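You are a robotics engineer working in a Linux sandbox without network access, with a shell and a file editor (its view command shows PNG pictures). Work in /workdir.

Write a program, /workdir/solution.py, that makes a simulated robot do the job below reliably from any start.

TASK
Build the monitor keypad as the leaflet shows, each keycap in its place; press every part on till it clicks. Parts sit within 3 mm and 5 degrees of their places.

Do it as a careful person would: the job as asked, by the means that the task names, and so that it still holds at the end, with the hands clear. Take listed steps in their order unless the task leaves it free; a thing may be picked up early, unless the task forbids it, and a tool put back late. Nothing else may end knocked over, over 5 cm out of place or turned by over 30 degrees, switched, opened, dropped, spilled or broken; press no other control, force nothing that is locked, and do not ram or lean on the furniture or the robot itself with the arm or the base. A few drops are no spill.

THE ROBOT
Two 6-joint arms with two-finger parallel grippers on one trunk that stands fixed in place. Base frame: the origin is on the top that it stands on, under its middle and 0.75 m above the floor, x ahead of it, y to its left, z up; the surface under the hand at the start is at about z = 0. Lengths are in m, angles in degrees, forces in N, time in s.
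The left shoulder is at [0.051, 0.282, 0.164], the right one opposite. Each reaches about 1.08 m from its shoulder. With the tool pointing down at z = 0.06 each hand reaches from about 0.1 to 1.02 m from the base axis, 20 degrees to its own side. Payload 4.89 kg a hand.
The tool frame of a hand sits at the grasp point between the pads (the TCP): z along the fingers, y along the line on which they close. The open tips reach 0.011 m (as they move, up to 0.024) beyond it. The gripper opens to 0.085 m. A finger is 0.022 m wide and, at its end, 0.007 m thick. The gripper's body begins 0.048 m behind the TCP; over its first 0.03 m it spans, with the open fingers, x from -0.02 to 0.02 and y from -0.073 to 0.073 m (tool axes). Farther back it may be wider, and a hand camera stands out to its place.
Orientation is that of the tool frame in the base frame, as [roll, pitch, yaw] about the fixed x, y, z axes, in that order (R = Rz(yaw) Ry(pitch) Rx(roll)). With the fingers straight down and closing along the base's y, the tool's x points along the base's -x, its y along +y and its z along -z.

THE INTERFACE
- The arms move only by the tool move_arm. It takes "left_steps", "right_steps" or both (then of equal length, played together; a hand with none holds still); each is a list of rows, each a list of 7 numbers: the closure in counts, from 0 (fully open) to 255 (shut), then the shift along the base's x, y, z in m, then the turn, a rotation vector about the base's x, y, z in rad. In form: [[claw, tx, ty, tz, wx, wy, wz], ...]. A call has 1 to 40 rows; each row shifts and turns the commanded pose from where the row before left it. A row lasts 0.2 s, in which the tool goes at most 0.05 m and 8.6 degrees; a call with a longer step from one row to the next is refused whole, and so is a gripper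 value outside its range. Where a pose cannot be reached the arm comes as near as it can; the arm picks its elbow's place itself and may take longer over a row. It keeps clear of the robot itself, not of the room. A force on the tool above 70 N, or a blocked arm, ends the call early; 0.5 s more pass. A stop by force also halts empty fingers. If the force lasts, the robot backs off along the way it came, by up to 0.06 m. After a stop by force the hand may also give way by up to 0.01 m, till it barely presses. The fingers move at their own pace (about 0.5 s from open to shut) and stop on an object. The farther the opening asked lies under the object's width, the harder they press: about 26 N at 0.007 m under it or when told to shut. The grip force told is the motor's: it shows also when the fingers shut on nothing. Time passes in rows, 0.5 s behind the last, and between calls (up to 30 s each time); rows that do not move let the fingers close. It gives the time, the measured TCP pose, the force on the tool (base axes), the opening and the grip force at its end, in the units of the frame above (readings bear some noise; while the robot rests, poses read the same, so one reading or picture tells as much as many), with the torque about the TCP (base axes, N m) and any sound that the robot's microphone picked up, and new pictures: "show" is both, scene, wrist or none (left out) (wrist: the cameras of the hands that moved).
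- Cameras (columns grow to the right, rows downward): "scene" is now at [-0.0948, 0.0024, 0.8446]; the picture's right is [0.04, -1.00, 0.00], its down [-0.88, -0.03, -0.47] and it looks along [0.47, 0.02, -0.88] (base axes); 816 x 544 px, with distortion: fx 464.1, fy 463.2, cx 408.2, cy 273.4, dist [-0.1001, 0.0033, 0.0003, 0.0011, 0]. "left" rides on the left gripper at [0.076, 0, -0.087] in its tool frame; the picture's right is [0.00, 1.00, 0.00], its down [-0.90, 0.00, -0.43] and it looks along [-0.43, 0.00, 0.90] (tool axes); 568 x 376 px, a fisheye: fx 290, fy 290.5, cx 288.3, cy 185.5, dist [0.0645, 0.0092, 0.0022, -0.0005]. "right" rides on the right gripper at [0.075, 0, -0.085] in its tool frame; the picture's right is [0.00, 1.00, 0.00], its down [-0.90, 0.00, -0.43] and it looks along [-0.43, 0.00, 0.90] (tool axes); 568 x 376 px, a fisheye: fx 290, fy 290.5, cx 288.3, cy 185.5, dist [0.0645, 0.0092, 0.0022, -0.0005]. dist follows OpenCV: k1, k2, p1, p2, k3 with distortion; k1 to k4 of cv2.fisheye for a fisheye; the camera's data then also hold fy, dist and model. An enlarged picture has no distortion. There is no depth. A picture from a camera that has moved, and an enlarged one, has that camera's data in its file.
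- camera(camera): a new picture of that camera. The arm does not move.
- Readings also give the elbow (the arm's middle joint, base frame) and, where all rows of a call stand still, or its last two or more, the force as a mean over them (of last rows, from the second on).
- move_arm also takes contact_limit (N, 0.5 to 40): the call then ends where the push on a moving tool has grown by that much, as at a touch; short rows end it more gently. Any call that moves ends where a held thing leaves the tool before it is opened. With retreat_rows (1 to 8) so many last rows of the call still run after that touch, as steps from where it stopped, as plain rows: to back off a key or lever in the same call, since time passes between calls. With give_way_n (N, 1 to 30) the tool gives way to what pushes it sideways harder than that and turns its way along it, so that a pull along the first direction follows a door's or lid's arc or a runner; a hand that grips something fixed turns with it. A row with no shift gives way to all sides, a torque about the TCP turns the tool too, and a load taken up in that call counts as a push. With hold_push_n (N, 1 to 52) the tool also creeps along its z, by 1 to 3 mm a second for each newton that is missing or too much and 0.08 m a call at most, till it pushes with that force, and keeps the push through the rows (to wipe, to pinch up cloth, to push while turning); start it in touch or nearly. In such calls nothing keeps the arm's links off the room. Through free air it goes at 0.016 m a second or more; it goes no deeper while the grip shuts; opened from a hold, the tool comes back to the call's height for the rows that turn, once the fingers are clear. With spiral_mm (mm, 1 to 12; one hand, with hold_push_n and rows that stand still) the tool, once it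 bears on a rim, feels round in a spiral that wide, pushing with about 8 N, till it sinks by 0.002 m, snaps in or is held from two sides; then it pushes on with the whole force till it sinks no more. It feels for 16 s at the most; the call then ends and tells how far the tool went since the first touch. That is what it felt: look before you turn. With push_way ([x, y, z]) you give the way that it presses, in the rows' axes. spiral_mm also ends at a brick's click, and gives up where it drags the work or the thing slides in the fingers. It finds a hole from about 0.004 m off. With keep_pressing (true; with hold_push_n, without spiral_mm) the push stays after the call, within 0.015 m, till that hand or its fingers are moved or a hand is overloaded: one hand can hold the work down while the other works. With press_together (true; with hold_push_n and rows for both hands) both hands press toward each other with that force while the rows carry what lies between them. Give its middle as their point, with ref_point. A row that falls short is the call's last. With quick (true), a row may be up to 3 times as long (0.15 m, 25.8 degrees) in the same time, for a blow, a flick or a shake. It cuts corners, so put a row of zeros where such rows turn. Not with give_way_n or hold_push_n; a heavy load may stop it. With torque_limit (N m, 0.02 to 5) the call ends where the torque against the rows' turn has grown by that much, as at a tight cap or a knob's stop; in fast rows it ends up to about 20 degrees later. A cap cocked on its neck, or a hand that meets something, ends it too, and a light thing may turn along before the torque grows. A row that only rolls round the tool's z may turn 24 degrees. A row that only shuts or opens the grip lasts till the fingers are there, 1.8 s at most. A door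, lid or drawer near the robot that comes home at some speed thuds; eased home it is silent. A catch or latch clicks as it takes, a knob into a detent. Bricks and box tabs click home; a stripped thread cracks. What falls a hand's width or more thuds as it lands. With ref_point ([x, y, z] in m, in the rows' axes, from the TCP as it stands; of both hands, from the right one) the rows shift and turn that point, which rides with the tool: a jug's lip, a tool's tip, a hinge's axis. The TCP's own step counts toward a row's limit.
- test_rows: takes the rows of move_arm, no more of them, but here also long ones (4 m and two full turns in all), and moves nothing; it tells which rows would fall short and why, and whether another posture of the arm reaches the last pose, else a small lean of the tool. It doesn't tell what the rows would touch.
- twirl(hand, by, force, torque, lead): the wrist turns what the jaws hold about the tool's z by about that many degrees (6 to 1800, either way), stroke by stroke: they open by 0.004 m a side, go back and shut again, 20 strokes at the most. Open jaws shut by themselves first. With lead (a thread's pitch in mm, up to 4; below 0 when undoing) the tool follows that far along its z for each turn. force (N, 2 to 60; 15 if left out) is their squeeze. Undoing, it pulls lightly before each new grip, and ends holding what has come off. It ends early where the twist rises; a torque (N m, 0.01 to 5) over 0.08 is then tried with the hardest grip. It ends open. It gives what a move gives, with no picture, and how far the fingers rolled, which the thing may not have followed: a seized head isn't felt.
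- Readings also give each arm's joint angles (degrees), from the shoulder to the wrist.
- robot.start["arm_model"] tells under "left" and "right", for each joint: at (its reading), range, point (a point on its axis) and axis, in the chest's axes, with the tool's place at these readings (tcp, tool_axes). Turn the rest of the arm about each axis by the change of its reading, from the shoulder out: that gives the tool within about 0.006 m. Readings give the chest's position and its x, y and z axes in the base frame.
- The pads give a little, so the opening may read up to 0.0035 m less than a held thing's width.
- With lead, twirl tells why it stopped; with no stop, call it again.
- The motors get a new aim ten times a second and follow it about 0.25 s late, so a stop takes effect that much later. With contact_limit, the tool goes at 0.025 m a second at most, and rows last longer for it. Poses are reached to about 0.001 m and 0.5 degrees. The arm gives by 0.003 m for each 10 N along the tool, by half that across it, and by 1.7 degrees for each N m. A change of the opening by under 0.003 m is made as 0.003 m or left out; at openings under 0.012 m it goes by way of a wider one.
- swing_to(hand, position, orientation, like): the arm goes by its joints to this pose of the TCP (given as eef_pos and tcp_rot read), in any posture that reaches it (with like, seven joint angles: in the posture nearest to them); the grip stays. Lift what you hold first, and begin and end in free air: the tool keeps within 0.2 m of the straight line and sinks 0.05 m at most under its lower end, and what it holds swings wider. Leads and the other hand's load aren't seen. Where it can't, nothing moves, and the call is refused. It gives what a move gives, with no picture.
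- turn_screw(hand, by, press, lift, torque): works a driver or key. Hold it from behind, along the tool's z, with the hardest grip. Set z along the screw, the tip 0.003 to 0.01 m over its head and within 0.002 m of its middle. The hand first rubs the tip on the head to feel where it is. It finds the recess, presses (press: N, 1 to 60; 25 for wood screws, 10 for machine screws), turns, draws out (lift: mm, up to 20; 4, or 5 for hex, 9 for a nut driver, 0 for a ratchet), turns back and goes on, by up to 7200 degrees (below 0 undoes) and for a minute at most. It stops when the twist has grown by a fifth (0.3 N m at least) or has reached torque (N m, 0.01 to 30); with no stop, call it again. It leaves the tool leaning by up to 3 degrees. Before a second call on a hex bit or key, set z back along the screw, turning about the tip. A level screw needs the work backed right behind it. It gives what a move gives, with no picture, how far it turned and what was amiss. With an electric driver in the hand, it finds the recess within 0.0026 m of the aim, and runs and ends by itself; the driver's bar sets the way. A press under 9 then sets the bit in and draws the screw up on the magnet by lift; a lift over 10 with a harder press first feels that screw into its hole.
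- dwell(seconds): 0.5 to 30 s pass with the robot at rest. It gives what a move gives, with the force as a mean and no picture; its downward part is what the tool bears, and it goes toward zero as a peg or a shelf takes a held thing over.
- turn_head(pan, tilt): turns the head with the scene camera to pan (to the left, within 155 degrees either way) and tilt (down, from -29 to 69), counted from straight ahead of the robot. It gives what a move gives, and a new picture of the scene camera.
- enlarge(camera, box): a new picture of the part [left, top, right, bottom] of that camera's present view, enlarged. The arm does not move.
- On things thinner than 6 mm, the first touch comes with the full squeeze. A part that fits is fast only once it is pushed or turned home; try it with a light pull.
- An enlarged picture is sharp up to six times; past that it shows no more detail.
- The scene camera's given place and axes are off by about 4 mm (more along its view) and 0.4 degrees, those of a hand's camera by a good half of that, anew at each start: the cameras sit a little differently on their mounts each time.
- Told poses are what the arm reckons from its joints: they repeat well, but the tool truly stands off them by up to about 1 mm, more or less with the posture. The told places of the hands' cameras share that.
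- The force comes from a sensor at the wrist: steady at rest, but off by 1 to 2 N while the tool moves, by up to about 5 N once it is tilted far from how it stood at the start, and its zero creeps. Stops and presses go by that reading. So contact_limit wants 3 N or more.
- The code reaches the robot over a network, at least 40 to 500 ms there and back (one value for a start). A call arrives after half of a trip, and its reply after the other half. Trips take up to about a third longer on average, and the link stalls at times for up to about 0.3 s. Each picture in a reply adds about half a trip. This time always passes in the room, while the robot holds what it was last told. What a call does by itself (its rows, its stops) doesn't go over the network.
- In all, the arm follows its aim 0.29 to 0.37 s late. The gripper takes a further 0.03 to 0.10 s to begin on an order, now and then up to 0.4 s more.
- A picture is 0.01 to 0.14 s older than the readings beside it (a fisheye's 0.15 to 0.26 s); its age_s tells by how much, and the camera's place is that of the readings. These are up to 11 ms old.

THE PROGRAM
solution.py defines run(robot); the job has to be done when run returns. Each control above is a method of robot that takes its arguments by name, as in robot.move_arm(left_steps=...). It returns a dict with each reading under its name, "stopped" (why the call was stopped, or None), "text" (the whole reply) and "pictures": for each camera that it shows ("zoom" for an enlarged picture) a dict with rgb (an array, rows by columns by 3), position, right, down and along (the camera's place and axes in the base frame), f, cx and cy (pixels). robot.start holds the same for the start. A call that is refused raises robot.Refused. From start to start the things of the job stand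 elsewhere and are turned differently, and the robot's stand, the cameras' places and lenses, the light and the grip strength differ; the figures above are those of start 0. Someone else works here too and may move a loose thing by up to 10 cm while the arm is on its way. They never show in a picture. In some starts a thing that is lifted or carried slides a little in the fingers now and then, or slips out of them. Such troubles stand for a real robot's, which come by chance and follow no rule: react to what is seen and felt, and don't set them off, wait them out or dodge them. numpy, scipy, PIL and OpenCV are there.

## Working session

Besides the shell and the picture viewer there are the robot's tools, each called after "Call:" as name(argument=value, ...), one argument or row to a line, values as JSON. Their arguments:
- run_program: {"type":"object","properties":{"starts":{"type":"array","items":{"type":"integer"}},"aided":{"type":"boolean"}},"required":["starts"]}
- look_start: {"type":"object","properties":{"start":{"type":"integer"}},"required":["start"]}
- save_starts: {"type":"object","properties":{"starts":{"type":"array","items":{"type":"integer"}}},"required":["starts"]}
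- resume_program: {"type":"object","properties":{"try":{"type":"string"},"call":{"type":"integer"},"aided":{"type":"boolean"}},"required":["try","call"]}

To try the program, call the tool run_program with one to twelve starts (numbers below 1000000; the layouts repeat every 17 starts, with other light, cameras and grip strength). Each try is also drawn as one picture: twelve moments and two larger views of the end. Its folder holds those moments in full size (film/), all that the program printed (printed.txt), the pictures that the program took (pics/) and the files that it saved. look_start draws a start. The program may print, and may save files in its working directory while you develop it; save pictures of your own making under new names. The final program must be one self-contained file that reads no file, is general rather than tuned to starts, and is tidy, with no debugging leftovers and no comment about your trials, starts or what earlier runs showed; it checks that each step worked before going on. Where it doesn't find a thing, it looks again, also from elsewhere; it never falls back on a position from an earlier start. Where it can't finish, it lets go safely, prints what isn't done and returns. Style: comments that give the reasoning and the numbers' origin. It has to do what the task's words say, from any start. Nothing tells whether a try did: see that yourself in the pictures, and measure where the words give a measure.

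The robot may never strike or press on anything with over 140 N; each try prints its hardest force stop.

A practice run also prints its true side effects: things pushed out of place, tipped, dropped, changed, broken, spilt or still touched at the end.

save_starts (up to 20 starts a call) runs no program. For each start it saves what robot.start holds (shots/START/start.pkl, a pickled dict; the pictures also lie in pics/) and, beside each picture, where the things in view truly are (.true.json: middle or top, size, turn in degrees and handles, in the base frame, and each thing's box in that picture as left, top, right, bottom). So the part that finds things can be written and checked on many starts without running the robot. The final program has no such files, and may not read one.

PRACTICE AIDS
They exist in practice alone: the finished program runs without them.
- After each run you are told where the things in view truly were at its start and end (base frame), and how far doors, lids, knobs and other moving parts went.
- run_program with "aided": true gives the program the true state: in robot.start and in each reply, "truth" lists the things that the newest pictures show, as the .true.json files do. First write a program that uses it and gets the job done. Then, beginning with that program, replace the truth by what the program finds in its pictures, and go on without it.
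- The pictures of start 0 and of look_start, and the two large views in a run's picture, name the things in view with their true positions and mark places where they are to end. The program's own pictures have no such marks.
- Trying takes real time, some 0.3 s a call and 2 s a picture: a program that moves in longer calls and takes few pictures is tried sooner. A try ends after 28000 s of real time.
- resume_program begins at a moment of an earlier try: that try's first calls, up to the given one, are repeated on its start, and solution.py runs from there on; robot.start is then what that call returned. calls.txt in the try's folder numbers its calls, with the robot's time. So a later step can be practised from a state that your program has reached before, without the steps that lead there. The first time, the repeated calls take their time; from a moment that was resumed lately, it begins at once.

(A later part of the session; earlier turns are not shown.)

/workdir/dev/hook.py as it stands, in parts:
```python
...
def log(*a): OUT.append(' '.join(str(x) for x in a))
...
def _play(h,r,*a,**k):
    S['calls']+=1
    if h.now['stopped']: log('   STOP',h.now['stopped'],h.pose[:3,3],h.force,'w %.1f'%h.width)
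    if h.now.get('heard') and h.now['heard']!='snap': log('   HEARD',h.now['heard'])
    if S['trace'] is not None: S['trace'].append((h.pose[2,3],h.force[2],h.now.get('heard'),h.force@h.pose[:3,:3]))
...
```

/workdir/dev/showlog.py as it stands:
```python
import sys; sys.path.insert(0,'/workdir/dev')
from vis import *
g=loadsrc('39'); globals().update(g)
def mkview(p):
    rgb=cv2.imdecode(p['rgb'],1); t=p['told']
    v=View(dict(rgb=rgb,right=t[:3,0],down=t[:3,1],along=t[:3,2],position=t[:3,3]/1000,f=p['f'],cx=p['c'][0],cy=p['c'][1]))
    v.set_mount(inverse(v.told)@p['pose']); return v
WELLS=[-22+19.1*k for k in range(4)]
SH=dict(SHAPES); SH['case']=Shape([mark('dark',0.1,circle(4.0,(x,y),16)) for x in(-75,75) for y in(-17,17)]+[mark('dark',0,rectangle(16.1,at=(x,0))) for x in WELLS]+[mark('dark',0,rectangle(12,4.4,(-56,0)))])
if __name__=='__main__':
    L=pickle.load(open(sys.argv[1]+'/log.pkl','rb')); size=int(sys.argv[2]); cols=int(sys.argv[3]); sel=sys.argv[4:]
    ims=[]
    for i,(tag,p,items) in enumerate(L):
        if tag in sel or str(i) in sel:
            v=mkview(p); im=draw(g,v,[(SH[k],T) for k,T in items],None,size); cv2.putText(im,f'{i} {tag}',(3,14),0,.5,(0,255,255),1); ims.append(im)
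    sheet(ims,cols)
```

Call:
run_program(
  starts=[55,56,57,58,59,60,61,62,63,64,65,66],
)

```text
start 55: the program ran to its end; ended at 942 s after 548 calls; force stops 0; side effects: none; picture: runs/035_start55/film.png
truly, at the start (base frame, m): black key switch middle [0.428, 0.334, 0.007], turned -117.0 degrees; black key switch middle [0.512, -0.047, 0.015], turned 46.0 degrees; black key switch middle [0.307, 0.022, 0.015], turned 118.0 degrees; black key switch middle [0.517, 0.132, 0.015], turned -75.0 degrees; yellow keycap middle [0.314, -0.206, 0.012], turned 107.0 degrees; blue keycap middle [0.471, 0.022, 0.012], turned -101.0 degrees; green keycap middle [0.404, -0.274, 0.012], turned -43.0 degrees; red keycap middle [0.434, -0.128, 0.012], turned 92.0 degrees; blue display module middle [0.309, 0.074, 0.015], turned 86.0 degrees; black volume knob middle [0.332, -0.273, 0.015], turned 10.0 degrees; leaflet middle [0.646, -0.005, 0.133], turned -90.0 degrees; grey keypad case middle [0.378, -0.005, 0.022], turned -90.0 degrees; bezel clips carton middle [0.688, 0.345, 0.021], turned -96.0 degrees; green kit board middle [0.378, -0.005, 0.008], turned -90.0 degrees; feet carton middle [0.688, -0.435, 0.025], turned -83.0 degrees; yellow cloth middle [0.404, 0.422, 0.022], its own corners [[0.294, 0.391, 0.001], [0.417, 0.385, 0.001], [0.448, 0.503, 0.001], [0.375, 0.368, 0.022]], 18% lying open
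truly, at the end (base frame, m): black key switch middle [0.379, -0.041, 0.026], turned -90.0 degrees; black key switch middle [0.379, -0.022, 0.026], turned 180.0 degrees; black key switch middle [0.379, 0.016, 0.027], turned 90.0 degrees; black key switch middle [0.379, -0.003, 0.026], turned 180.0 degrees; yellow keycap middle [0.379, 0.016, 0.036], turned 0.0 degrees; blue keycap middle [0.379, -0.003, 0.036], turned 90.0 degrees; green keycap middle [0.379, -0.022, 0.036], turned 90.0 degrees; red keycap middle [0.379, -0.041, 0.035], turned 180.0 degrees; blue display module middle [0.379, 0.05, 0.027], turned 90.0 degrees; black volume knob middle [0.379, -0.069, 0.035], turned 86.0 degrees; yellow cloth middle [0.404, 0.422, 0.022], its own corners [[0.294, 0.391, 0.001], [0.418, 0.385, 0.001], [0.448, 0.503, 0.001], [0.375, 0.368, 0.022]], 18% lying open; bezel clips carton middle [0.688, 0.345, 0.021], turned -96.0 degrees; hinges carton middle [0.678, 0.465, 0.026], turned -93.0 degrees; feet carton middle [0.688, -0.435, 0.025], turned -83.0 degrees; ribbons carton middle [0.668, -0.555, 0.025], turned -88.0 degrees
The keypad is built.

start 56: the program ran to its end; ended at 988 s after 549 calls; force stops 0; side effects: none; picture: runs/035_start56/film.png
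truly, at the start (base frame, m): black key switch middle [0.332, 0.36, 0.015], turned 130.0 degrees; black key switch middle [0.408, 0.039, 0.015], turned 177.0 degrees; black key switch middle [0.28, -0.013, 0.015], turned -26.0 degrees; black key switch middle [0.381, 0.109, 0.015], turned -2.0 degrees; yellow keycap middle [0.278, -0.271, 0.012], turned -173.0 degrees; blue keycap middle [0.314, -0.072, 0.012], turned -173.0 degrees; green keycap middle [0.344, -0.196, 0.012], turned 37.0 degrees; red keycap middle [0.422, -0.106, 0.012], turned -174.0 degrees; blue display module middle [0.206, 0.005, 0.015], turned 29.0 degrees; black volume knob middle [0.291, -0.222, 0.015], turned -59.0 degrees; leaflet middle [0.596, 0.045, 0.133], turned -90.0 degrees; feet carton middle [0.638, -0.385, 0.025], turned -83.0 degrees; grey keypad case middle [0.328, 0.045, 0.022], turned -90.0 degrees; bezel clips carton middle [0.638, 0.395, 0.021], turned -96.0 degrees; green kit board middle [0.328, 0.045, 0.008], turned -90.0 degrees; ribbons carton middle [0.618, -0.505, 0.025], turned -88.0 degrees
truly, at the end (base frame, m): black key switch middle [0.328, 0.01, 0.027], turned 180.0 degrees; black key switch middle [0.328, 0.067, 0.026], turned 90.0 degrees; black key switch middle [0.328, 0.029, 0.027], turned 90.0 degrees; black key switch middle [0.328, 0.048, 0.027], turned -90.0 degrees; yellow keycap middle [0.328, 0.067, 0.036], turned -179.0 degrees; blue keycap middle [0.328, 0.048, 0.036], turned -1.0 degrees; green keycap middle [0.328, 0.029, 0.036], turned 90.0 degrees; red keycap middle [0.328, 0.01, 0.036], turned -91.0 degrees; blue display module middle [0.328, 0.101, 0.027], turned -90.0 degrees; black volume knob middle [0.328, -0.018, 0.035],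 turned 28.0 degrees; yellow cloth middle [0.354, 0.472, 0.022], its own corners [[0.244, 0.441, 0.001], [0.368, 0.435, 0.001], [0.398, 0.552, 0.001], [0.325, 0.418, 0.022]], 18% lying open; feet carton middle [0.638, -0.385, 0.025], turned -83.0 degrees; bezel clips carton middle [0.638, 0.395, 0.021], turned -96.0 degrees; ribbons carton middle [0.618, -0.505, 0.025], turned -88.0 degrees; hinges carton middle [0.628, 0.515, 0.026], turned -93.0 degrees; leaflet middle [0.596, 0.045, 0.133], turned -90.0 degrees
green keycap at key 3: it has moved
The keypad is built.

start 57: the program ran to its end; ended at 1337 s after 768 calls; force stops 0; side effects: none; picture: runs/035_start57/film.png
truly, at the start (base frame, m): black key switch middle [0.355, 0.377, 0.008], turned -147.0 degrees; black key switch middle [0.434, 0.216, 0.015], turned -56.0 degrees; black key switch middle [0.194, 0.214, 0.015], turned -54.0 degrees; black key switch middle [0.402, 0.044, 0.015], turned -97.0 degrees; yellow keycap middle [0.276, -0.156, 0.012], turned 55.0 degrees; blue keycap middle [0.43, 0.132, 0.012], turned -151.0 degrees; green keycap middle [0.333, -0.272, 0.012], turned -82.0 degrees; red keycap middle [0.368, -0.172, 0.012], turned 156.0 degrees; blue display module middle [0.222, 0.086, 0.015], turned -97.0 degrees; black volume knob middle [0.287, -0.217, 0.015], turned -31.0 degrees; hinges carton middle [0.628, 0.515, 0.026], turned -93.0 degrees; bezel clips carton middle [0.638, 0.395, 0.021], turned -96.0 degrees; leaflet middle [0.596, 0.045, 0.133], turned -90.0 degrees; yellow cloth middle [0.354, 0.472, 0.022], its own corners [[0.244, 0.441, 0.001], [0.368, 0.435, 0.001], [0.398, 0.552, 0.001], [0.325, 0.418, 0.022]], 18% lying open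; feet carton middle [0.638, -0.385, 0.025], turned -83.0 degrees; grey keypad case middle [0.328, 0.045, 0.022], turned -90.0 degrees
truly, at the end (base frame, m): black key switch middle [0.328, 0.047, 0.025], turned -179.0 degrees; black key switch middle [0.329, 0.009, 0.026], turned 1.0 degrees; black key switch middle [0.329, 0.028, 0.027], turned 1.0 degrees; yellow keycap middle [0.328, 0.067, 0.036], turned -90.0 degrees; blue keycap middle [0.328, 0.047, 0.035], turned -179.0 degrees; green keycap middle [0.329, 0.028, 0.036], turned 0.0 degrees; red keycap middle [0.329, 0.009, 0.035], turned -89.0 degrees; blue display module middle [0.328, 0.1, 0.027], turned -89.0 degrees; black volume knob middle [0.329, -0.018, 0.035], turned 52.0 degrees; yellow cloth middle [0.354, 0.472, 0.022], its own corners [[0.244, 0.441, 0.001], [0.368, 0.435, 0.001], [0.398, 0.552, 0.001], [0.325, 0.418, 0.022]], 18% lying open; feet carton middle [0.638, -0.385, 0.025], turned -83.0 degrees; bezel clips carton middle [0.638, 0.395, 0.021], turned -96.0 degrees; ribbons carton middle [0.618, -0.505, 0.025], turned -88.0 degrees; hinges carton middle [0.628, 0.515, 0.026], turned -93.0 degrees; leaflet middle [0.596, 0.045, 0.133], turned -90.0 degrees
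blue keycap at key 2: it did not click into its place
blue keycap at key 2: it has moved
blue keycap at key 2: it is caught in the case
blue keycap at key 2: it is caught in the case
blue keycap at key 2: it is caught in the case
blue keycap at key 2: it is not where it was seen
blue keycap at key 2: it is caught in the case
blue keycap at key 2: it is caught in the case
blue keycap at key 2: it is not where it was seen
blue keycap at key 2: it is caught in the case
Not done: blue keycap at key 2

start 58: the program ran to its end; ended at 1202 s after 585 calls; force stops 0; side effects: none; picture: runs/035_start58/film.png
truly, at the start (base frame, m): black key switch middle [0.474, 0.258, 0.015], turned -155.0 degrees; black key switch middle [0.498, -0.019, 0.015], turned 57.0 degrees; black key switch middle [0.32, 0.145, 0.015], turned 134.0 degrees; black key switch middle [0.526, -0.057, 0.015], turned 81.0 degrees; yellow keycap middle [0.371, -0.312, 0.012], turned 92.0 degrees; blue keycap middle [0.458, -0.157, 0.012], turned -149.0 degrees; green keycap middle [0.485, -0.3, 0.012], turned 87.0 degrees; red keycap middle [0.43, 0.127, 0.012], turned 42.0 degrees; blue display module middle [0.261, 0.003, 0.015], turned -109.0 degrees; black volume knob middle [0.325, -0.238, 0.015], turned -103.0 degrees; feet carton middle [0.688, -0.435, 0.025], turned -83.0 degrees; ribbons carton middle [0.668, -0.555, 0.025], turned -88.0 degrees; bezel clips carton middle [0.688, 0.345, 0.021], turned -96.0 degrees; leaflet middle [0.646, -0.005, 0.133], turned -90.0 degrees; hinges carton middle [0.678, 0.465, 0.026], turned -93.0 degrees; yellow cloth middle [0.404, 0.422, 0.022], its own corners [[0.294, 0.391, 0.001], [0.418, 0.385, 0.001], [0.448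, 0.502, 0.001], [0.375, 0.368, 0.022]], 18% lying open
truly, at the end (base frame, m): black key switch middle [0.379, -0.04, 0.027], turned -90.0 degrees; black key switch middle [0.379, -0.002, 0.026], turned -90.0 degrees; black key switch middle [0.379, -0.021, 0.027], turned -90.0 degrees; black key switch middle [0.379, 0.017, 0.026], turned 0.0 degrees; yellow keycap middle [0.379, 0.017, 0.036], turned 0.0 degrees; blue keycap middle [0.379, -0.002, 0.035], turned 90.0 degrees; green keycap middle [0.379, -0.021, 0.036], turned 180.0 degrees; red keycap middle [0.379, -0.041, 0.036], turned 90.0 degrees; blue display module middle [0.379, 0.051, 0.027], turned -90.0 degrees; black volume knob middle [0.379, -0.068, 0.035], turned -19.0 degrees; yellow cloth middle [0.404, 0.422, 0.022], its own corners [[0.294, 0.391, 0.001], [0.418, 0.385, 0.001], [0.448, 0.502, 0.001], [0.375, 0.368, 0.022]], 18% lying open; bezel clips carton middle [0.688, 0.345, 0.021], turned -96.0 degrees; feet carton middle [0.688, -0.435, 0.025], turned -83.0 degrees; hinges carton middle [0.678, 0.465, 0.026], turned -93.0 degrees; ribbons carton middle [0.668, -0.555, 0.025], turned -88.0 degrees
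switch at key 1: it has moved
switch at key 4: stopped on the way: stopped in row 7 (left hand): the held thing left the tool; the commanded pose is now the measured one
The keypad is built.

start 59: the program ran to its end; ended at 814 s after 570 calls; force stops 0; side effects: none; picture: runs/035_start59/film.png
truly, at the start (base frame, m): black key switch middle [0.308, 0.261, 0.015], turned -107.0 degrees; black key switch middle [0.427, 0.116, 0.015], turned -175.0 degrees; black key switch middle [0.161, 0.152, 0.015], turned -174.0 degrees; black key switch middle [0.387, 0.189, 0.015], turned 111.0 degrees; yellow keycap middle [0.226, -0.284, 0.012], turned 86.0 degrees; blue keycap middle [0.243, -0.162, 0.012], turned 159.0 degrees; green keycap middle [0.327, -0.333, 0.009], turned -44.0 degrees; red keycap middle [0.422, -0.211, 0.012], turned -107.0 degrees; blue display module middle [0.218, 0.033, 0.015], turned -34.0 degrees; black volume knob middle [0.274, -0.304, 0.015], turned -161.0 degrees; leaflet middle [0.549, 0.009, 0.133], turned -90.0 degrees; feet carton middle [0.588, -0.435, 0.025], turned -83.0 degrees; bezel clips carton middle [0.588, 0.345, 0.021], turned -96.0 degrees; ribbons carton middle [0.568, -0.555, 0.025], turned -88.0 degrees; grey keypad case middle [0.278, -0.005, 0.022], turned -90.0 degrees; green kit board middle [0.278, -0.005, 0.008], turned -90.0 degrees
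truly, at the end (base frame, m): black key switch middle [0.279, -0.022, 0.026], turned 90.0 degrees; black key switch middle [0.279, -0.003, 0.026], turned 90.0 degrees; black key switch middle [0.279, -0.041, 0.026], turned 0.0 degrees; black key switch middle [0.279, 0.016, 0.026], turned 0.0 degrees; yellow keycap middle [0.279, 0.016, 0.036], turned 1.0 degrees; blue keycap middle [0.279, -0.002, 0.035], turned 0.0 degrees; green keycap middle [0.279, -0.022, 0.035], turned 92.0 degrees; red keycap middle [0.279, -0.041, 0.036], turned 1.0 degrees; blue display module middle [0.279, 0.05, 0.027], turned -90.0 degrees; black volume knob middle [0.279, -0.069, 0.035], turned -79.0 degrees; bezel clips carton middle [0.588, 0.345, 0.021], turned -96.0 degrees; feet carton middle [0.588, -0.435, 0.025], turned -83.0 degrees; hinges carton middle [0.578, 0.465, 0.026], turned -93.0 degrees; yellow cloth middle [0.304, 0.422, 0.022], its own corners [[0.194, 0.391, 0.001], [0.318, 0.385, 0.001], [0.348, 0.502, 0.001], [0.275, 0.368, 0.022]], 18% lying open; ribbons carton middle [0.568, -0.555, 0.025], turned -88.0 degrees
The keypad is built.

start 60: the program ran to its end; ended at 1061 s after 643 calls; force stops 0; side effects: none; picture: runs/035_start60/film.png
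truly, at the start (base frame, m): black key switch middle [0.409, 0.304, 0.015], turned 161.0 degrees; black key switch middle [0.379, 0.001, 0.015], turned 2.0 degrees; black key switch middle [0.124, 0.234, 0.015], turned -126.0 degrees; black key switch middle [0.412, 0.009, 0.015], turned 119.0 degrees; yellow keycap middle [0.225, -0.201, 0.012], turned -83.0 degrees; blue keycap middle [0.413, -0.052, 0.012], turned 91.0 degrees; green keycap middle [0.317, -0.256, 0.012], turned 111.0 degrees; red keycap middle [0.293, 0.155, 0.012], turned -157.0 degrees; blue display module middle [0.157, 0.083, 0.015], turned 112.0 degrees; black volume knob middle [0.274, -0.253, 0.015], turned -96.0 degrees; leaflet middle [0.546, 0.045, 0.133], turned -90.0 degrees; bezel clips carton middle [0.588, 0.395, 0.021], turned -96.0 degrees; feet carton middle [0.588, -0.385, 0.025], turned -83.0 degrees; hinges carton middle [0.578, 0.515, 0.026], turned -93.0 degrees; yellow cloth middle [0.304, 0.472, 0.022], its own corners [[0.194, 0.441, 0.001], [0.318, 0.435, 0.001], [0.348, 0.552, 0.001], [0.275, 0.418, 0.022]], 18% lying open; grey keypad case middle [0.278, 0.045, 0.022], turned -90.0 degrees
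truly, at the end (base frame, m): black key switch middle [0.279, 0.047, 0.027], turned 90.0 degrees; black key switch middle [0.279, 0.067, 0.027], turned -90.0 degrees; black key switch middle [0.279, 0.028, 0.026], turned 0.0 degrees; black key switch middle [0.279, 0.009, 0.026], turned -90.0 degrees; yellow keycap middle [0.279, 0.067, 0.036], turned -179.0 degrees; blue keycap middle [0.279, 0.047, 0.036], turned 1.0 degrees; green keycap middle [0.279, 0.028, 0.036], turned -179.0 degrees; red keycap middle [0.279, 0.009, 0.036], turned -90.0 degrees; blue display module middle [0.279, 0.1, 0.027], turned 90.0 degrees; black volume knob middle [0.279, -0.018, 0.035], turned -9.0 degrees; feet carton middle [0.588, -0.385, 0.025], turned -83.0 degrees; bezel clips carton middle [0.588, 0.395, 0.021], turned -96.0 degrees; ribbons carton middle [0.568, -0.505, 0.025], turned -88.0 degrees; yellow cloth middle [0.304, 0.472, 0.022], its own corners [[0.194, 0.441, 0.001], [0.318, 0.435, 0.001], [0.348, 0.552, 0.001], [0.275, 0.418, 0.022]], 18% lying open; hinges carton middle [0.578, 0.515, 0.026], turned -93.0 degrees; leaflet middle [0.546, 0.045, 0.133], turned -90.0 degrees
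switch at key 2: stopped on the way: stopped in row 7 (left hand): the held thing left the tool; the commanded pose is now the measured one
switch at key 3: stopped on the way: stopped in row 7 (left hand): the held thing left the tool; the commanded pose is now the measured one
switch at key 3: it has moved
The keypad is built.

start 61: the program ran to its end; ended at 962 s after 562 calls; force stops 0; side effects: none; picture: runs/035_start61/film.png
truly, at the start (base frame, m): black key switch middle [0.448, 0.248, 0.015], turned -101.0 degrees; black key switch middle [0.296, 0.185, 0.015], turned -116.0 degrees; black key switch middle [0.218, 0.149, 0.015], turned 95.0 degrees; black key switch middle [0.43, 0.031, 0.015], turned -43.0 degrees; yellow keycap middle [0.29, -0.304, 0.012], turned -57.0 degrees; blue keycap middle [0.397, -0.097, 0.012], turned -178.0 degrees; green keycap middle [0.43, -0.278, 0.012], turned -33.0 degrees; red keycap middle [0.435, -0.182, 0.012], turned -65.0 degrees; blue display module middle [0.22, 0.209, 0.015], turned 47.0 degrees; black volume knob middle [0.268, -0.212, 0.015], turned -54.0 degrees; leaflet middle [0.596, -0.005, 0.133], turned -90.0 degrees; bezel clips carton middle [0.638, 0.345, 0.021], turned -96.0 degrees; grey keypad case middle [0.328, -0.005, 0.022], turned -90.0 degrees; hinges carton middle [0.628, 0.465, 0.026], turned -93.0 degrees; green kit board middle [0.328, -0.005, 0.008], turned -90.0 degrees; yellow cloth middle [0.354, 0.422, 0.022], its own corners [[0.244, 0.391, 0.001], [0.368, 0.385, 0.001], [0.398, 0.502, 0.001], [0.325, 0.368, 0.022]], 18% lying open
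truly, at the end (base frame, m): black key switch middle [0.329, -0.002, 0.026], turned 180.0 degrees; black key switch middle [0.329, -0.021, 0.026], turned 0.0 degrees; black key switch middle [0.329, -0.04, 0.026], turned -90.0 degrees; black key switch middle [0.329, 0.017, 0.026], turned 180.0 degrees; yellow keycap middle [0.329, 0.017, 0.035], turned -180.0 degrees; blue keycap middle [0.329, -0.002, 0.036], turned 91.0 degrees; green keycap middle [0.329, -0.021, 0.035], turned 90.0 degrees; red keycap middle [0.329, -0.04, 0.035], turned 0.0 degrees; blue display module middle [0.329, 0.051, 0.027], turned -90.0 degrees; black volume knob middle [0.329, -0.068, 0.035], turned 24.0 degrees; yellow cloth middle [0.354, 0.422, 0.022], its own corners [[0.244, 0.391, 0.001], [0.368, 0.385, 0.001], [0.398, 0.502, 0.001], [0.325, 0.368, 0.022]], 18% lying open; bezel clips carton middle [0.638, 0.345, 0.021], turned -96.0 degrees; feet carton middle [0.638, -0.435, 0.025], turned -83.0 degrees; hinges carton middle [0.628, 0.465, 0.026], turned -93.0 degrees; ribbons carton middle [0.618, -0.555, 0.025], turned -88.0 degrees
switch at key 1: it has moved
switch at key 1: it is not where it was seen
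The keypad is built.

start 62: the program ran to its end; ended at 1070 s after 655 calls; force stops 0; side effects: none; picture: runs/035_start62/film.png
truly, at the start (base frame, m): black key switch middle [0.294, 0.275, 0.008], turned -23.0 degrees; black key switch middle [0.445, -0.025, 0.015], turned -150.0 degrees; black key switch middle [0.259, 0.08, 0.015], turned -178.0 degrees; black key switch middle [0.421, 0.011, 0.015], turned -72.0 degrees; yellow keycap middle [0.251, -0.3, 0.012], turned -135.0 degrees; blue keycap middle [0.369, 0.081, 0.012], turned -167.0 degrees; green keycap middle [0.43, -0.278, 0.012], turned 46.0 degrees; red keycap middle [0.304, 0.068, 0.012], turned 62.0 degrees; blue display module middle [0.234, -0.039, 0.015], turned -174.0 degrees; black volume knob middle [0.301, -0.333, 0.015], turned 78.0 degrees; leaflet middle [0.598, -0.031, 0.133], turned -89.0 degrees; bezel clips carton middle [0.638, 0.295, 0.021], turned -96.0 degrees; feet carton middle [0.638, -0.485, 0.025], turned -83.0 degrees; hinges carton middle [0.628, 0.415, 0.026], turned -93.0 degrees; yellow cloth middle [0.354, 0.372, 0.022], its own corners [[0.244, 0.341, 0.001], [0.368, 0.335, 0.001], [0.398, 0.452, 0.001], [0.325, 0.318, 0.022]], 18% lying open; grey keypad case middle [0.328, -0.055, 0.022], turned -90.0 degrees
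truly, at the end (base frame, m): black key switch middle [0.328, -0.071, 0.027], turned 0.0 degrees; black key switch middle [0.328, -0.052, 0.027], turned 90.0 degrees; black key switch middle [0.328, -0.09, 0.027], turned -90.0 degrees; black key switch middle [0.328, -0.033, 0.027], turned 180.0 degrees; yellow keycap middle [0.329, -0.033, 0.036], turned 180.0 degrees; blue keycap middle [0.328, -0.052, 0.036], turned 0.0 degrees; green keycap middle [0.328, -0.071, 0.036], turned 179.0 degrees; red keycap middle [0.328, -0.09, 0.036], turned -180.0 degrees; blue display module middle [0.329, 0.002, 0.027], turned 90.0 degrees; black volume knob middle [0.328, -0.118, 0.035], turned -172.0 degrees; yellow cloth middle [0.354, 0.372, 0.022], its own corners [[0.244, 0.341, 0.001], [0.368, 0.335, 0.001], [0.398, 0.452, 0.001], [0.325, 0.318, 0.022]], 18% lying open; hinges carton middle [0.628, 0.415, 0.026], turned -93.0 degrees; bezel clips carton middle [0.638, 0.295, 0.021], turned -96.0 degrees; feet carton middle [0.638, -0.485, 0.025], turned -83.0 degrees; ribbons carton middle [0.618, -0.605, 0.025], turned -88.0 degrees
switch at key 1: stopped on the way: stopped in row 6 (left hand): the held thing left the tool; the commanded pose is now the measured one
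switch at key 1: stopped on the way: stopped in row 6 (left hand): the held thing left the tool; the commanded pose is now the measured one
blue keycap at key 2: stopped on the way: stopped in row 12 (right hand): the held thing left the tool; the commanded pose is now the measured one
green keycap at key 3: stopped on the way: stopped in row 8 (right hand): the held thing left the tool; the commanded pose is now the measured one
The keypad is built.

start 63: the program ran to its end; ended at 892 s after 514 calls; force stops 0; side effects: none; picture: runs/035_start63/film.png
truly, at the start (base frame, m): black key switch middle [0.305, 0.333, 0.015], turned -68.0 degrees; black key switch middle [0.304, 0.192, 0.015], turned 22.0 degrees; black key switch middle [0.222, 0.143, 0.015], turned -80.0 degrees; black key switch middle [0.379, 0.132, 0.015], turned 61.0 degrees; yellow keycap middle [0.262, -0.178, 0.012], turned 163.0 degrees; blue keycap middle [0.377, 0.049, 0.012], turned -1.0 degrees; green keycap middle [0.376, -0.271, 0.012], turned 134.0 degrees; red keycap middle [0.475, 0.063, 0.012], turned 26.0 degrees; blue display module middle [0.261, 0.004, 0.015], turned 117.0 degrees; black volume knob middle [0.239, -0.231, 0.015], turned 105.0 degrees; leaflet middle [0.596, 0.045, 0.133], turned -90.0 degrees; feet carton middle [0.638, -0.385, 0.025], turned -83.0 degrees; bezel clips carton middle [0.638, 0.395, 0.021], turned -96.0 degrees; grey keypad case middle [0.328, 0.045, 0.022], turned -90.0 degrees; green kit board middle [0.328, 0.045, 0.008], turned -90.0 degrees; ribbons carton middle [0.618, -0.505, 0.025], turned -88.0 degrees
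truly, at the end (base frame, m): black key switch middle [0.329, 0.047, 0.027], turned -180.0 degrees; black key switch middle [0.329, 0.066, 0.026], turned 90.0 degrees; black key switch middle [0.329, 0.028, 0.027], turned 90.0 degrees; black key switch middle [0.329, 0.009, 0.027], turned 90.0 degrees; yellow keycap middle [0.329, 0.067, 0.036], turned 90.0 degrees; blue keycap middle [0.329, 0.047, 0.036], turned -90.0 degrees; green keycap middle [0.329, 0.028, 0.036], turned -90.0 degrees; red keycap middle [0.329, 0.009, 0.036], turned 90.0 degrees; blue display module middle [0.329, 0.1, 0.027], turned 90.0 degrees; black volume knob middle [0.329, -0.019, 0.035], turned -176.0 degrees; yellow cloth middle [0.354, 0.472, 0.022], its own corners [[0.244, 0.441, 0.001], [0.368, 0.435, 0.001], [0.398, 0.552, 0.001], [0.325, 0.418, 0.022]], 18% lying open; feet carton middle [0.638, -0.385, 0.025], turned -83.0 degrees; bezel clips carton middle [0.638, 0.395, 0.021], turned -96.0 degrees; ribbons carton middle [0.618, -0.505, 0.025], turned -88.0 degrees; hinges carton middle [0.628, 0.515, 0.026], turned -93.0 degrees; leaflet middle [0.596, 0.045, 0.133], turned -90.0 degrees
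green keycap at key 3: it has moved
The keypad is built.

start 64: the program crashed; ended at 550 s after 326 calls; force stops 0; side effects: none; picture: runs/035_start64/film.png
truly, at the start (base frame, m): black key switch middle [0.357, 0.252, 0.015], turned -156.0 degrees; black key switch middle [0.492, -0.016, 0.015], turned 101.0 degrees; black key switch middle [0.259, 0.132, 0.015], turned 94.0 degrees; black key switch middle [0.418, 0.19, 0.017], turned 69.0 degrees; yellow keycap middle [0.321, -0.317, 0.012], turned 164.0 degrees; blue keycap middle [0.437, -0.093, 0.012], turned 25.0 degrees; green keycap middle [0.424, -0.266, 0.012], turned -46.0 degrees; red keycap middle [0.375, -0.223, 0.012], turned -173.0 degrees; blue display module middle [0.292, -0.025, 0.015], turned 43.0 degrees; black volume knob middle [0.294, -0.272, 0.015], turned 81.0 degrees; leaflet middle [0.646, -0.005, 0.133], turned -90.0 degrees; feet carton middle [0.688, -0.435, 0.025], turned -83.0 degrees; grey keypad case middle [0.378, -0.005, 0.022], turned -90.0 degrees; green kit board middle [0.378, -0.005, 0.008], turned -90.0 degrees; ribbons carton middle [0.668, -0.555, 0.025], turned -88.0 degrees; bezel clips carton middle [0.688, 0.345, 0.021], turned -96.0 degrees
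truly, at the end (base frame, m): black key switch middle [0.379, -0.003, 0.028], turned 0.0 degrees; black key switch middle [0.379, -0.041, 0.028], turned -180.0 degrees; black key switch middle [0.379, 0.016, 0.028], turned 0.0 degrees; black key switch middle [0.379, -0.022, 0.028], turned -180.0 degrees; yellow keycap middle [0.321, -0.317, 0.012], turned 164.0 degrees; blue keycap middle [0.437, -0.093, 0.012], turned 25.0 degrees; green keycap middle [0.424, -0.266, 0.012], turned -46.0 degrees; red keycap middle [0.375, -0.223, 0.012], turned -173.0 degrees; blue display module middle [0.379, 0.051, 0.027], turned 90.0 degrees; black volume knob middle [0.294, -0.272, 0.015], turned 81.0 degrees; yellow cloth middle [0.404, 0.422, 0.022], its own corners [[0.294, 0.391, 0.001], [0.417, 0.385, 0.001], [0.448, 0.503, 0.001], [0.375, 0.368, 0.022]], 18% lying open; bezel clips carton middle [0.688, 0.345, 0.021], turned -96.0 degrees; hinges carton middle [0.678, 0.465, 0.026], turned -93.0 degrees; feet carton middle [0.688, -0.435, 0.025], turned -83.0 degrees; ribbons carton middle [0.668, -0.555, 0.025], turned -88.0 degrees
yellow keycap at key 1: the fingers met something
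yellow keycap at key 1: the fingers met something
Traceback (most recent call last):
  File "solution.py", line 1521, in run
    job.build()
    ~~~~~~~~~^^
  File "solution.py", line 1515, in build
    self.attempt(step, self.mount, [step] * (2 if late else 10))
    ~~~~~~~~~~~~^^^^^^^^^^^^^^^^^^^^^^^^^^^^^^^^^^^^^^^^^^^^^^^^
  File "solution.py", line 1500, in attempt
    action(argument)
    ~~~~~~^^^^^^^^^^
  File "solution.py", line 1465, in mount
    self.fetch(step)
    ~~~~~~~~~~^^^^^^
  File "solution.py", line 1349, in fetch
    self.take(part, grip, views)
    ~~~~~~~~~^^^^^^^^^^^^^^^^^^^
  File "solution.py", line 1296, in take
    self.room.loose.remove(part)
    ~~~~~~~~~~~~~~~~~~~~~~^^^^^^
ValueError: list.remove(x): x not in list

start 65: the program ran to its end; ended at 938 s after 617 calls; force stops 0; side effects: none; picture: runs/035_start65/film.png
truly, at the start (base frame, m): black key switch middle [0.372, 0.226, 0.015], turned -11.0 degrees; black key switch middle [0.327, 0.141, 0.015], turned -105.0 degrees; black key switch middle [0.216, 0.031, 0.015], turned -73.0 degrees; black key switch middle [0.236, 0.115, 0.015], turned 43.0 degrees; yellow keycap middle [0.195, -0.27, 0.012], turned 16.0 degrees; blue keycap middle [0.266, -0.159, 0.012], turned -172.0 degrees; green keycap middle [0.309, -0.271, 0.012], turned -72.0 degrees; red keycap middle [0.398, -0.177, 0.012], turned -31.0 degrees; blue display module middle [0.203, 0.156, 0.015], turned 88.0 degrees; black volume knob middle [0.244, -0.249, 0.015], turned 123.0 degrees; feet carton middle [0.588, -0.435, 0.025], turned -83.0 degrees; leaflet middle [0.546, -0.005, 0.133], turned -90.0 degrees; bezel clips carton middle [0.588, 0.345, 0.021], turned -96.0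 degrees; ribbons carton middle [0.568, -0.555, 0.025], turned -88.0 degrees; hinges carton middle [0.578, 0.465, 0.026], turned -93.0 degrees; yellow cloth middle [0.304, 0.422, 0.022], its own corners [[0.194, 0.391, 0.001], [0.318, 0.385, 0.001], [0.348, 0.502, 0.001], [0.275, 0.368, 0.022]], 18% lying open
truly, at the end (base frame, m): black key switch middle [0.279, -0.04, 0.027], turned -90.0 degrees; black key switch middle [0.279, -0.021, 0.026], turned 0.0 degrees; black key switch middle [0.279, -0.001, 0.027], turned -180.0 degrees; black key switch middle [0.279, 0.018, 0.027], turned 0.0 degrees; yellow keycap middle [0.279, 0.018, 0.036], turned -90.0 degrees; blue keycap middle [0.279, -0.001, 0.036], turned 90.0 degrees; green keycap middle [0.279, -0.021, 0.036], turned 0.0 degrees; red keycap middle [0.279, -0.039, 0.036], turned 90.0 degrees; blue display module middle [0.279, 0.052, 0.027], turned 90.0 degrees; black volume knob middle [0.279, -0.067, 0.035], turned -162.0 degrees; bezel clips carton middle [0.588, 0.345, 0.021], turned -96.0 degrees; feet carton middle [0.588, -0.435, 0.025], turned -83.0 degrees; hinges carton middle [0.578, 0.465, 0.026], turned -93.0 degrees; yellow cloth middle [0.304, 0.422, 0.022], its own corners [[0.194, 0.391, 0.001], [0.318, 0.385, 0.001], [0.348, 0.502, 0.001], [0.275, 0.368, 0.022]], 18% lying open; ribbons carton middle [0.568, -0.555, 0.025], turned -88.0 degrees
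switch at key 3: stopped on the way: stopped in row 9 (left hand): the held thing left the tool; the commanded pose is now the measured one
red keycap at key 4: stopped on the way: stopped in row 6 (right hand): the held thing left the tool; the commanded pose is now the measured one
The keypad is built.

start 66: the program ran to its end; ended at 914 s after 596 calls; force stops 0; side effects: none; picture: runs/035_start66/film.png
truly, at the start (base frame, m): black key switch middle [0.31, 0.309, 0.015], turned 55.0 degrees; black key switch middle [0.382, -0.01, 0.015], turned -66.0 degrees; black key switch middle [0.171, -0.043, 0.015], turned 10.0 degrees; black key switch middle [0.407, 0.202, 0.015], turned 90.0 degrees; yellow keycap middle [0.192, -0.228, 0.012], turned 109.0 degrees; blue keycap middle [0.344, 0.127, 0.012], turned -36.0 degrees; green keycap middle [0.417, -0.274, 0.012], turned 123.0 degrees; red keycap middle [0.368, -0.141, 0.012], turned 50.0 degrees; blue display module middle [0.225, -0.077, 0.015], turned 108.0 degrees; black volume knob middle [0.24, -0.259, 0.015], turned 6.0 degrees; leaflet middle [0.546, -0.005, 0.133], turned -90.0 degrees; feet carton middle [0.588, -0.435, 0.025], turned -83.0 degrees; bezel clips carton middle [0.588, 0.345, 0.021], turned -96.0 degrees; ribbons carton middle [0.568, -0.555, 0.025], turned -88.0 degrees; grey keypad case middle [0.278, -0.005, 0.022], turned -90.0 degrees; green kit board middle [0.278, -0.005, 0.008], turned -90.0 degrees
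truly, at the end (base frame, m): black key switch middle [0.279, -0.002, 0.026], turned 0.0 degrees; black key switch middle [0.279, -0.021, 0.026], turned 90.0 degrees; black key switch middle [0.279, -0.04, 0.027], turned -180.0 degrees; black key switch middle [0.279, 0.017, 0.026], turned 0.0 degrees; yellow keycap middle [0.279, 0.018, 0.035], turned 0.0 degrees; blue keycap middle [0.279, -0.002, 0.035], turned 0.0 degrees; green keycap middle [0.279, -0.021, 0.036], turned 179.0 degrees; red keycap middle [0.279, -0.04, 0.036], turned 90.0 degrees; blue display module middle [0.279, 0.051, 0.027], turned 90.0 degrees; black volume knob middle [0.279, -0.068, 0.035], turned 65.0 degrees; bezel clips carton middle [0.588, 0.345, 0.021], turned -96.0 degrees; feet carton middle [0.588, -0.435, 0.025], turned -83.0 degrees; hinges carton middle [0.578, 0.465, 0.026], turned -93.0 degrees; yellow cloth middle [0.304, 0.422, 0.022], its own corners [[0.194, 0.391, 0.001], [0.318, 0.385, 0.001], [0.348, 0.502, 0.001], [0.275, 0.368, 0.022]], 18% lying open; ribbons carton middle [0.568, -0.555, 0.025], turned -88.0 degrees
The keypad is built.
```

```bash
cd /workdir; cat src/*.py dev/hook.py > solution.py; python3 - <<'E'
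s=open('solution.py').read()
s=s.replace("""    if h.now.get('heard') and h.now['heard']!='snap'""","""    if 'snap' in h.now['text'] or 'click' in h.now['text']:
        if 'snap' not in (h.now.get('heard') or ''): log('   TEXT',h.now['text'][:300])
    if h.now.get('heard') and h.now['heard']!='snap'""")
open('solution.py','w').write(s)
E
ls runs/035_start64/pics | tail -12; ls runs/035_start57/pics | wc -l
```

```text
348_zoom.json
348_zoom.png
349_zoom.json
349_zoom.png
350_zoom.json
350_zoom.png
354_zoom.json
354_zoom.png
356_zoom.json
356_zoom.png
359_zoom.json
359_zoom.png
368
```

Call:
run_program(
  starts=[57,64],
  aided=true,
)

```text
start 57: the program ran to its end; ended at 920 s after 576 calls; force stops 0; side effects: none; picture: runs/036_start57/film.png
truly, at the start (base frame, m): black key switch middle [0.355, 0.377, 0.008], turned -147.0 degrees; black key switch middle [0.434, 0.216, 0.015], turned -56.0 degrees; black key switch middle [0.194, 0.214, 0.015], turned -54.0 degrees; black key switch middle [0.402, 0.044, 0.015], turned -97.0 degrees; yellow keycap middle [0.276, -0.156, 0.012], turned 55.0 degrees; blue keycap middle [0.43, 0.132, 0.012], turned -151.0 degrees; green keycap middle [0.333, -0.272, 0.012], turned -82.0 degrees; red keycap middle [0.368, -0.172, 0.012], turned 156.0 degrees; blue display module middle [0.222, 0.086, 0.015], turned -97.0 degrees; black volume knob middle [0.287, -0.217, 0.015], turned -31.0 degrees; hinges carton middle [0.628, 0.515, 0.026], turned -93.0 degrees; bezel clips carton middle [0.638, 0.395, 0.021], turned -96.0 degrees; leaflet middle [0.596, 0.045, 0.133], turned -90.0 degrees; yellow cloth middle [0.354, 0.472, 0.022], its own corners [[0.244, 0.441, 0.001], [0.368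, 0.435, 0.001], [0.398, 0.552, 0.001], [0.325, 0.418, 0.022]], 18% lying open; feet carton middle [0.638, -0.385, 0.025], turned -83.0 degrees; grey keypad case middle [0.328, 0.045, 0.022], turned -90.0 degrees
truly, at the end (base frame, m): black key switch middle [0.329, 0.029, 0.026], turned 0.0 degrees; black key switch middle [0.329, 0.01, 0.026], turned 0.0 degrees; black key switch middle [0.329, 0.048, 0.026], turned 180.0 degrees; yellow keycap middle [0.329, 0.067, 0.035], turned -180.0 degrees; blue keycap middle [0.329, 0.048, 0.036], turned 180.0 degrees; green keycap middle [0.329, 0.029, 0.036], turned 0.0 degrees; red keycap middle [0.329, 0.01, 0.035], turned -90.0 degrees; blue display module middle [0.329, 0.101, 0.027], turned -90.0 degrees; black volume knob middle [0.329, -0.018, 0.035], turned 28.0 degrees; yellow cloth middle [0.354, 0.472, 0.022], its own corners [[0.244, 0.441, 0.001], [0.368, 0.435, 0.001], [0.398, 0.552, 0.001], [0.325, 0.418, 0.022]], 18% lying open; feet carton middle [0.638, -0.385, 0.025], turned -83.0 degrees; bezel clips carton middle [0.638, 0.395, 0.021], turned -96.0 degrees; ribbons carton middle [0.618, -0.505, 0.025], turned -88.0 degrees; hinges carton middle [0.628, 0.515, 0.026], turned -93.0 degrees; leaflet middle [0.596, 0.045, 0.133], turned -90.0 degrees
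switch at key 1: it has moved
yellow keycap at key 1: stopped on the way: stopped in row 11 (right hand): the held thing left the tool; the commanded pose is now the measured one
The keypad is built.
cpu 85 s

start 64: the program crashed; ended at 589 s after 348 calls; force stops 0; side effects: none; picture: runs/036_start64/film.png
truly, at the start (base frame, m): black key switch middle [0.357, 0.252, 0.015], turned -156.0 degrees; black key switch middle [0.492, -0.016, 0.015], turned 101.0 degrees; black key switch middle [0.259, 0.132, 0.015], turned 94.0 degrees; black key switch middle [0.418, 0.19, 0.017], turned 69.0 degrees; yellow keycap middle [0.321, -0.317, 0.012], turned 164.0 degrees; blue keycap middle [0.437, -0.093, 0.012], turned 25.0 degrees; green keycap middle [0.424, -0.266, 0.012], turned -46.0 degrees; red keycap middle [0.375, -0.223, 0.012], turned -173.0 degrees; blue display module middle [0.292, -0.025, 0.015], turned 43.0 degrees; black volume knob middle [0.294, -0.272, 0.015], turned 81.0 degrees; leaflet middle [0.646, -0.005, 0.133], turned -90.0 degrees; feet carton middle [0.688, -0.435, 0.025], turned -83.0 degrees; grey keypad case middle [0.378, -0.005, 0.022], turned -90.0 degrees; green kit board middle [0.378, -0.005, 0.008], turned -90.0 degrees; ribbons carton middle [0.668, -0.555, 0.025], turned -88.0 degrees; bezel clips carton middle [0.688, 0.345, 0.021], turned -96.0 degrees
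truly, at the end (base frame, m): black key switch middle [0.379, -0.002, 0.028], turned 0.0 degrees; black key switch middle [0.379, -0.04, 0.027], turned -180.0 degrees; black key switch middle [0.379, 0.017, 0.028], turned 0.0 degrees; black key switch middle [0.379, -0.021, 0.028], turned 180.0 degrees; yellow keycap middle [0.321, -0.317, 0.012], turned 165.0 degrees; blue keycap middle [0.437, -0.093, 0.012], turned 25.0 degrees; green keycap middle [0.424, -0.266, 0.012], turned -46.0 degrees; red keycap middle [0.375, -0.223, 0.012], turned -173.0 degrees; blue display module middle [0.379, 0.051, 0.027], turned 90.0 degrees; black volume knob middle [0.294, -0.272, 0.015], turned 81.0 degrees; yellow cloth middle [0.404, 0.422, 0.022], its own corners [[0.294, 0.391, 0.001], [0.417, 0.385, 0.001], [0.448, 0.503, 0.001], [0.375, 0.368, 0.022]], 18% lying open; bezel clips carton middle [0.688, 0.345, 0.021], turned -96.0 degrees; feet carton middle [0.688, -0.435, 0.025], turned -83.0 degrees; hinges carton middle [0.678, 0.465, 0.026], turned -93.0 degrees; ribbons carton middle [0.668, -0.555, 0.025], turned -88.0 degrees
switch at key 4: it has moved
yellow keycap at key 1: the fingers met something
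yellow keycap at key 1: the fingers met something
cpu 81 s
Traceback (most recent call last):
  File "solution.py", line 1610, in run
    try: _run(robot)
         ~~~~^^^^^^^
  File "solution.py", line 1521, in run
    job.build()
    ~~~~~~~~~^^
  File "solution.py", line 1515, in build
    self.attempt(step, self.mount, [step] * (2 if late else 10))
    ~~~~~~~~~~~~^^^^^^^^^^^^^^^^^^^^^^^^^^^^^^^^^^^^^^^^^^^^^^^^
  File "solution.py", line 1500, in attempt
    action(argument)
    ~~~~~~^^^^^^^^^^
  File "solution.py", line 1540, in g
    r=f(self,*a,**k)
  File "solution.py", line 1465, in mount
    self.fetch(step)
    ~~~~~~~~~~^^^^^^
  File "solution.py", line 1349, in fetch
    self.take(part, grip, views)
    ~~~~~~~~~^^^^^^^^^^^^^^^^^^^
  File "solution.py", line 1540, in g
    r=f(self,*a,**k)
  File "solution.py", line 1296, in take
    self.room.loose.remove(part)
    ~~~~~~~~~~~~~~~~~~~~~~^^^^^^
ValueError: list.remove(x): x not in list
```

```bash
cd /workdir; head -3 runs/036_start64/log.txt | cut -c1-300; awk '/== yellow/,0' runs/036_start64/log.txt | cut -c1-250; n=$(grep -m1 "== yellow" runs/036_start64/log.txt | awk '{print $NF}'); python3 dev/showlog.py runs/036_start64 520 3 $(seq $n $((n+8)))
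```

```text
calib [-2.4  2.  -2.8] [ 0. -0.  0.] [378.   -4.8  24.9] -90.1 err 0.17
calib [-0.1 -0.6 -5. ] [-0.   0.2  0. ] [377.8  -4.5  24.4] -89.8 err 0.09
survey t=74 ye(325,-315)0.31 di(297,-23)0.34 bl(441,-91)0.37 gr(428,-264)0.36 sw(362,255)0.26 re(379,-221)0.32 sw(424,192)0.20 kn(298,-270)0.33 sw(264,134)0.26 sw(496,-14)0.20 kn(212,-180)0.07 heaps 1
== yellow keycap at key 1 picture 55
   right sees yellow [ 336.6 -328.    11.7] tilt 0 fit nan merit nan off [ 11.5 -13. ]
   STOP stopped in row 8 (right hand): the force on the tool changed by as much as was asked; the commanded pose now lies on the row's line, as far along as the tool got [ 339.3 -328.2   16.8] [-0.5 -0.3  1.5] w 22.4
!! yellow keycap at key 1: the fingers met something
== yellow keycap at key 1 picture 58
survey t=486 bl(441,-91)0.38 ye(325,-315)0.27 gr(427,-264)0.35 re(379,-221)0.32 kn(298,-270)0.33 kn(212,-180)0.08 heaps 1
   after the look at the case: 
   right sees yellow [ 315.6 -330.5   11.7] tilt 0 fit nan merit nan off [ -9.3 -15.7]
   STOP stopped in row 8 (right hand): the force on the tool changed by as much as was asked; the commanded pose now lies on the row's line, as far along as the tool got [ 317.2 -330.5   16.9] [-0.8  0.   1.4] w 22.4
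!! yellow keycap at key 1: the fingers met something
== yellow keycap at key 1 picture 68
survey t=486 ye(325,-315)0.31 bl(441,-91)0.36 gr(427,-264)0.35 re(379,-221)0.31 kn(298,-270)0.33 kn(212,-180)0.07 heaps 1
   after the look at the case: 
   right sees yellow [ 341.4 -309.4   11.7] tilt 0 fit nan merit nan off [16.6  5.6]
```

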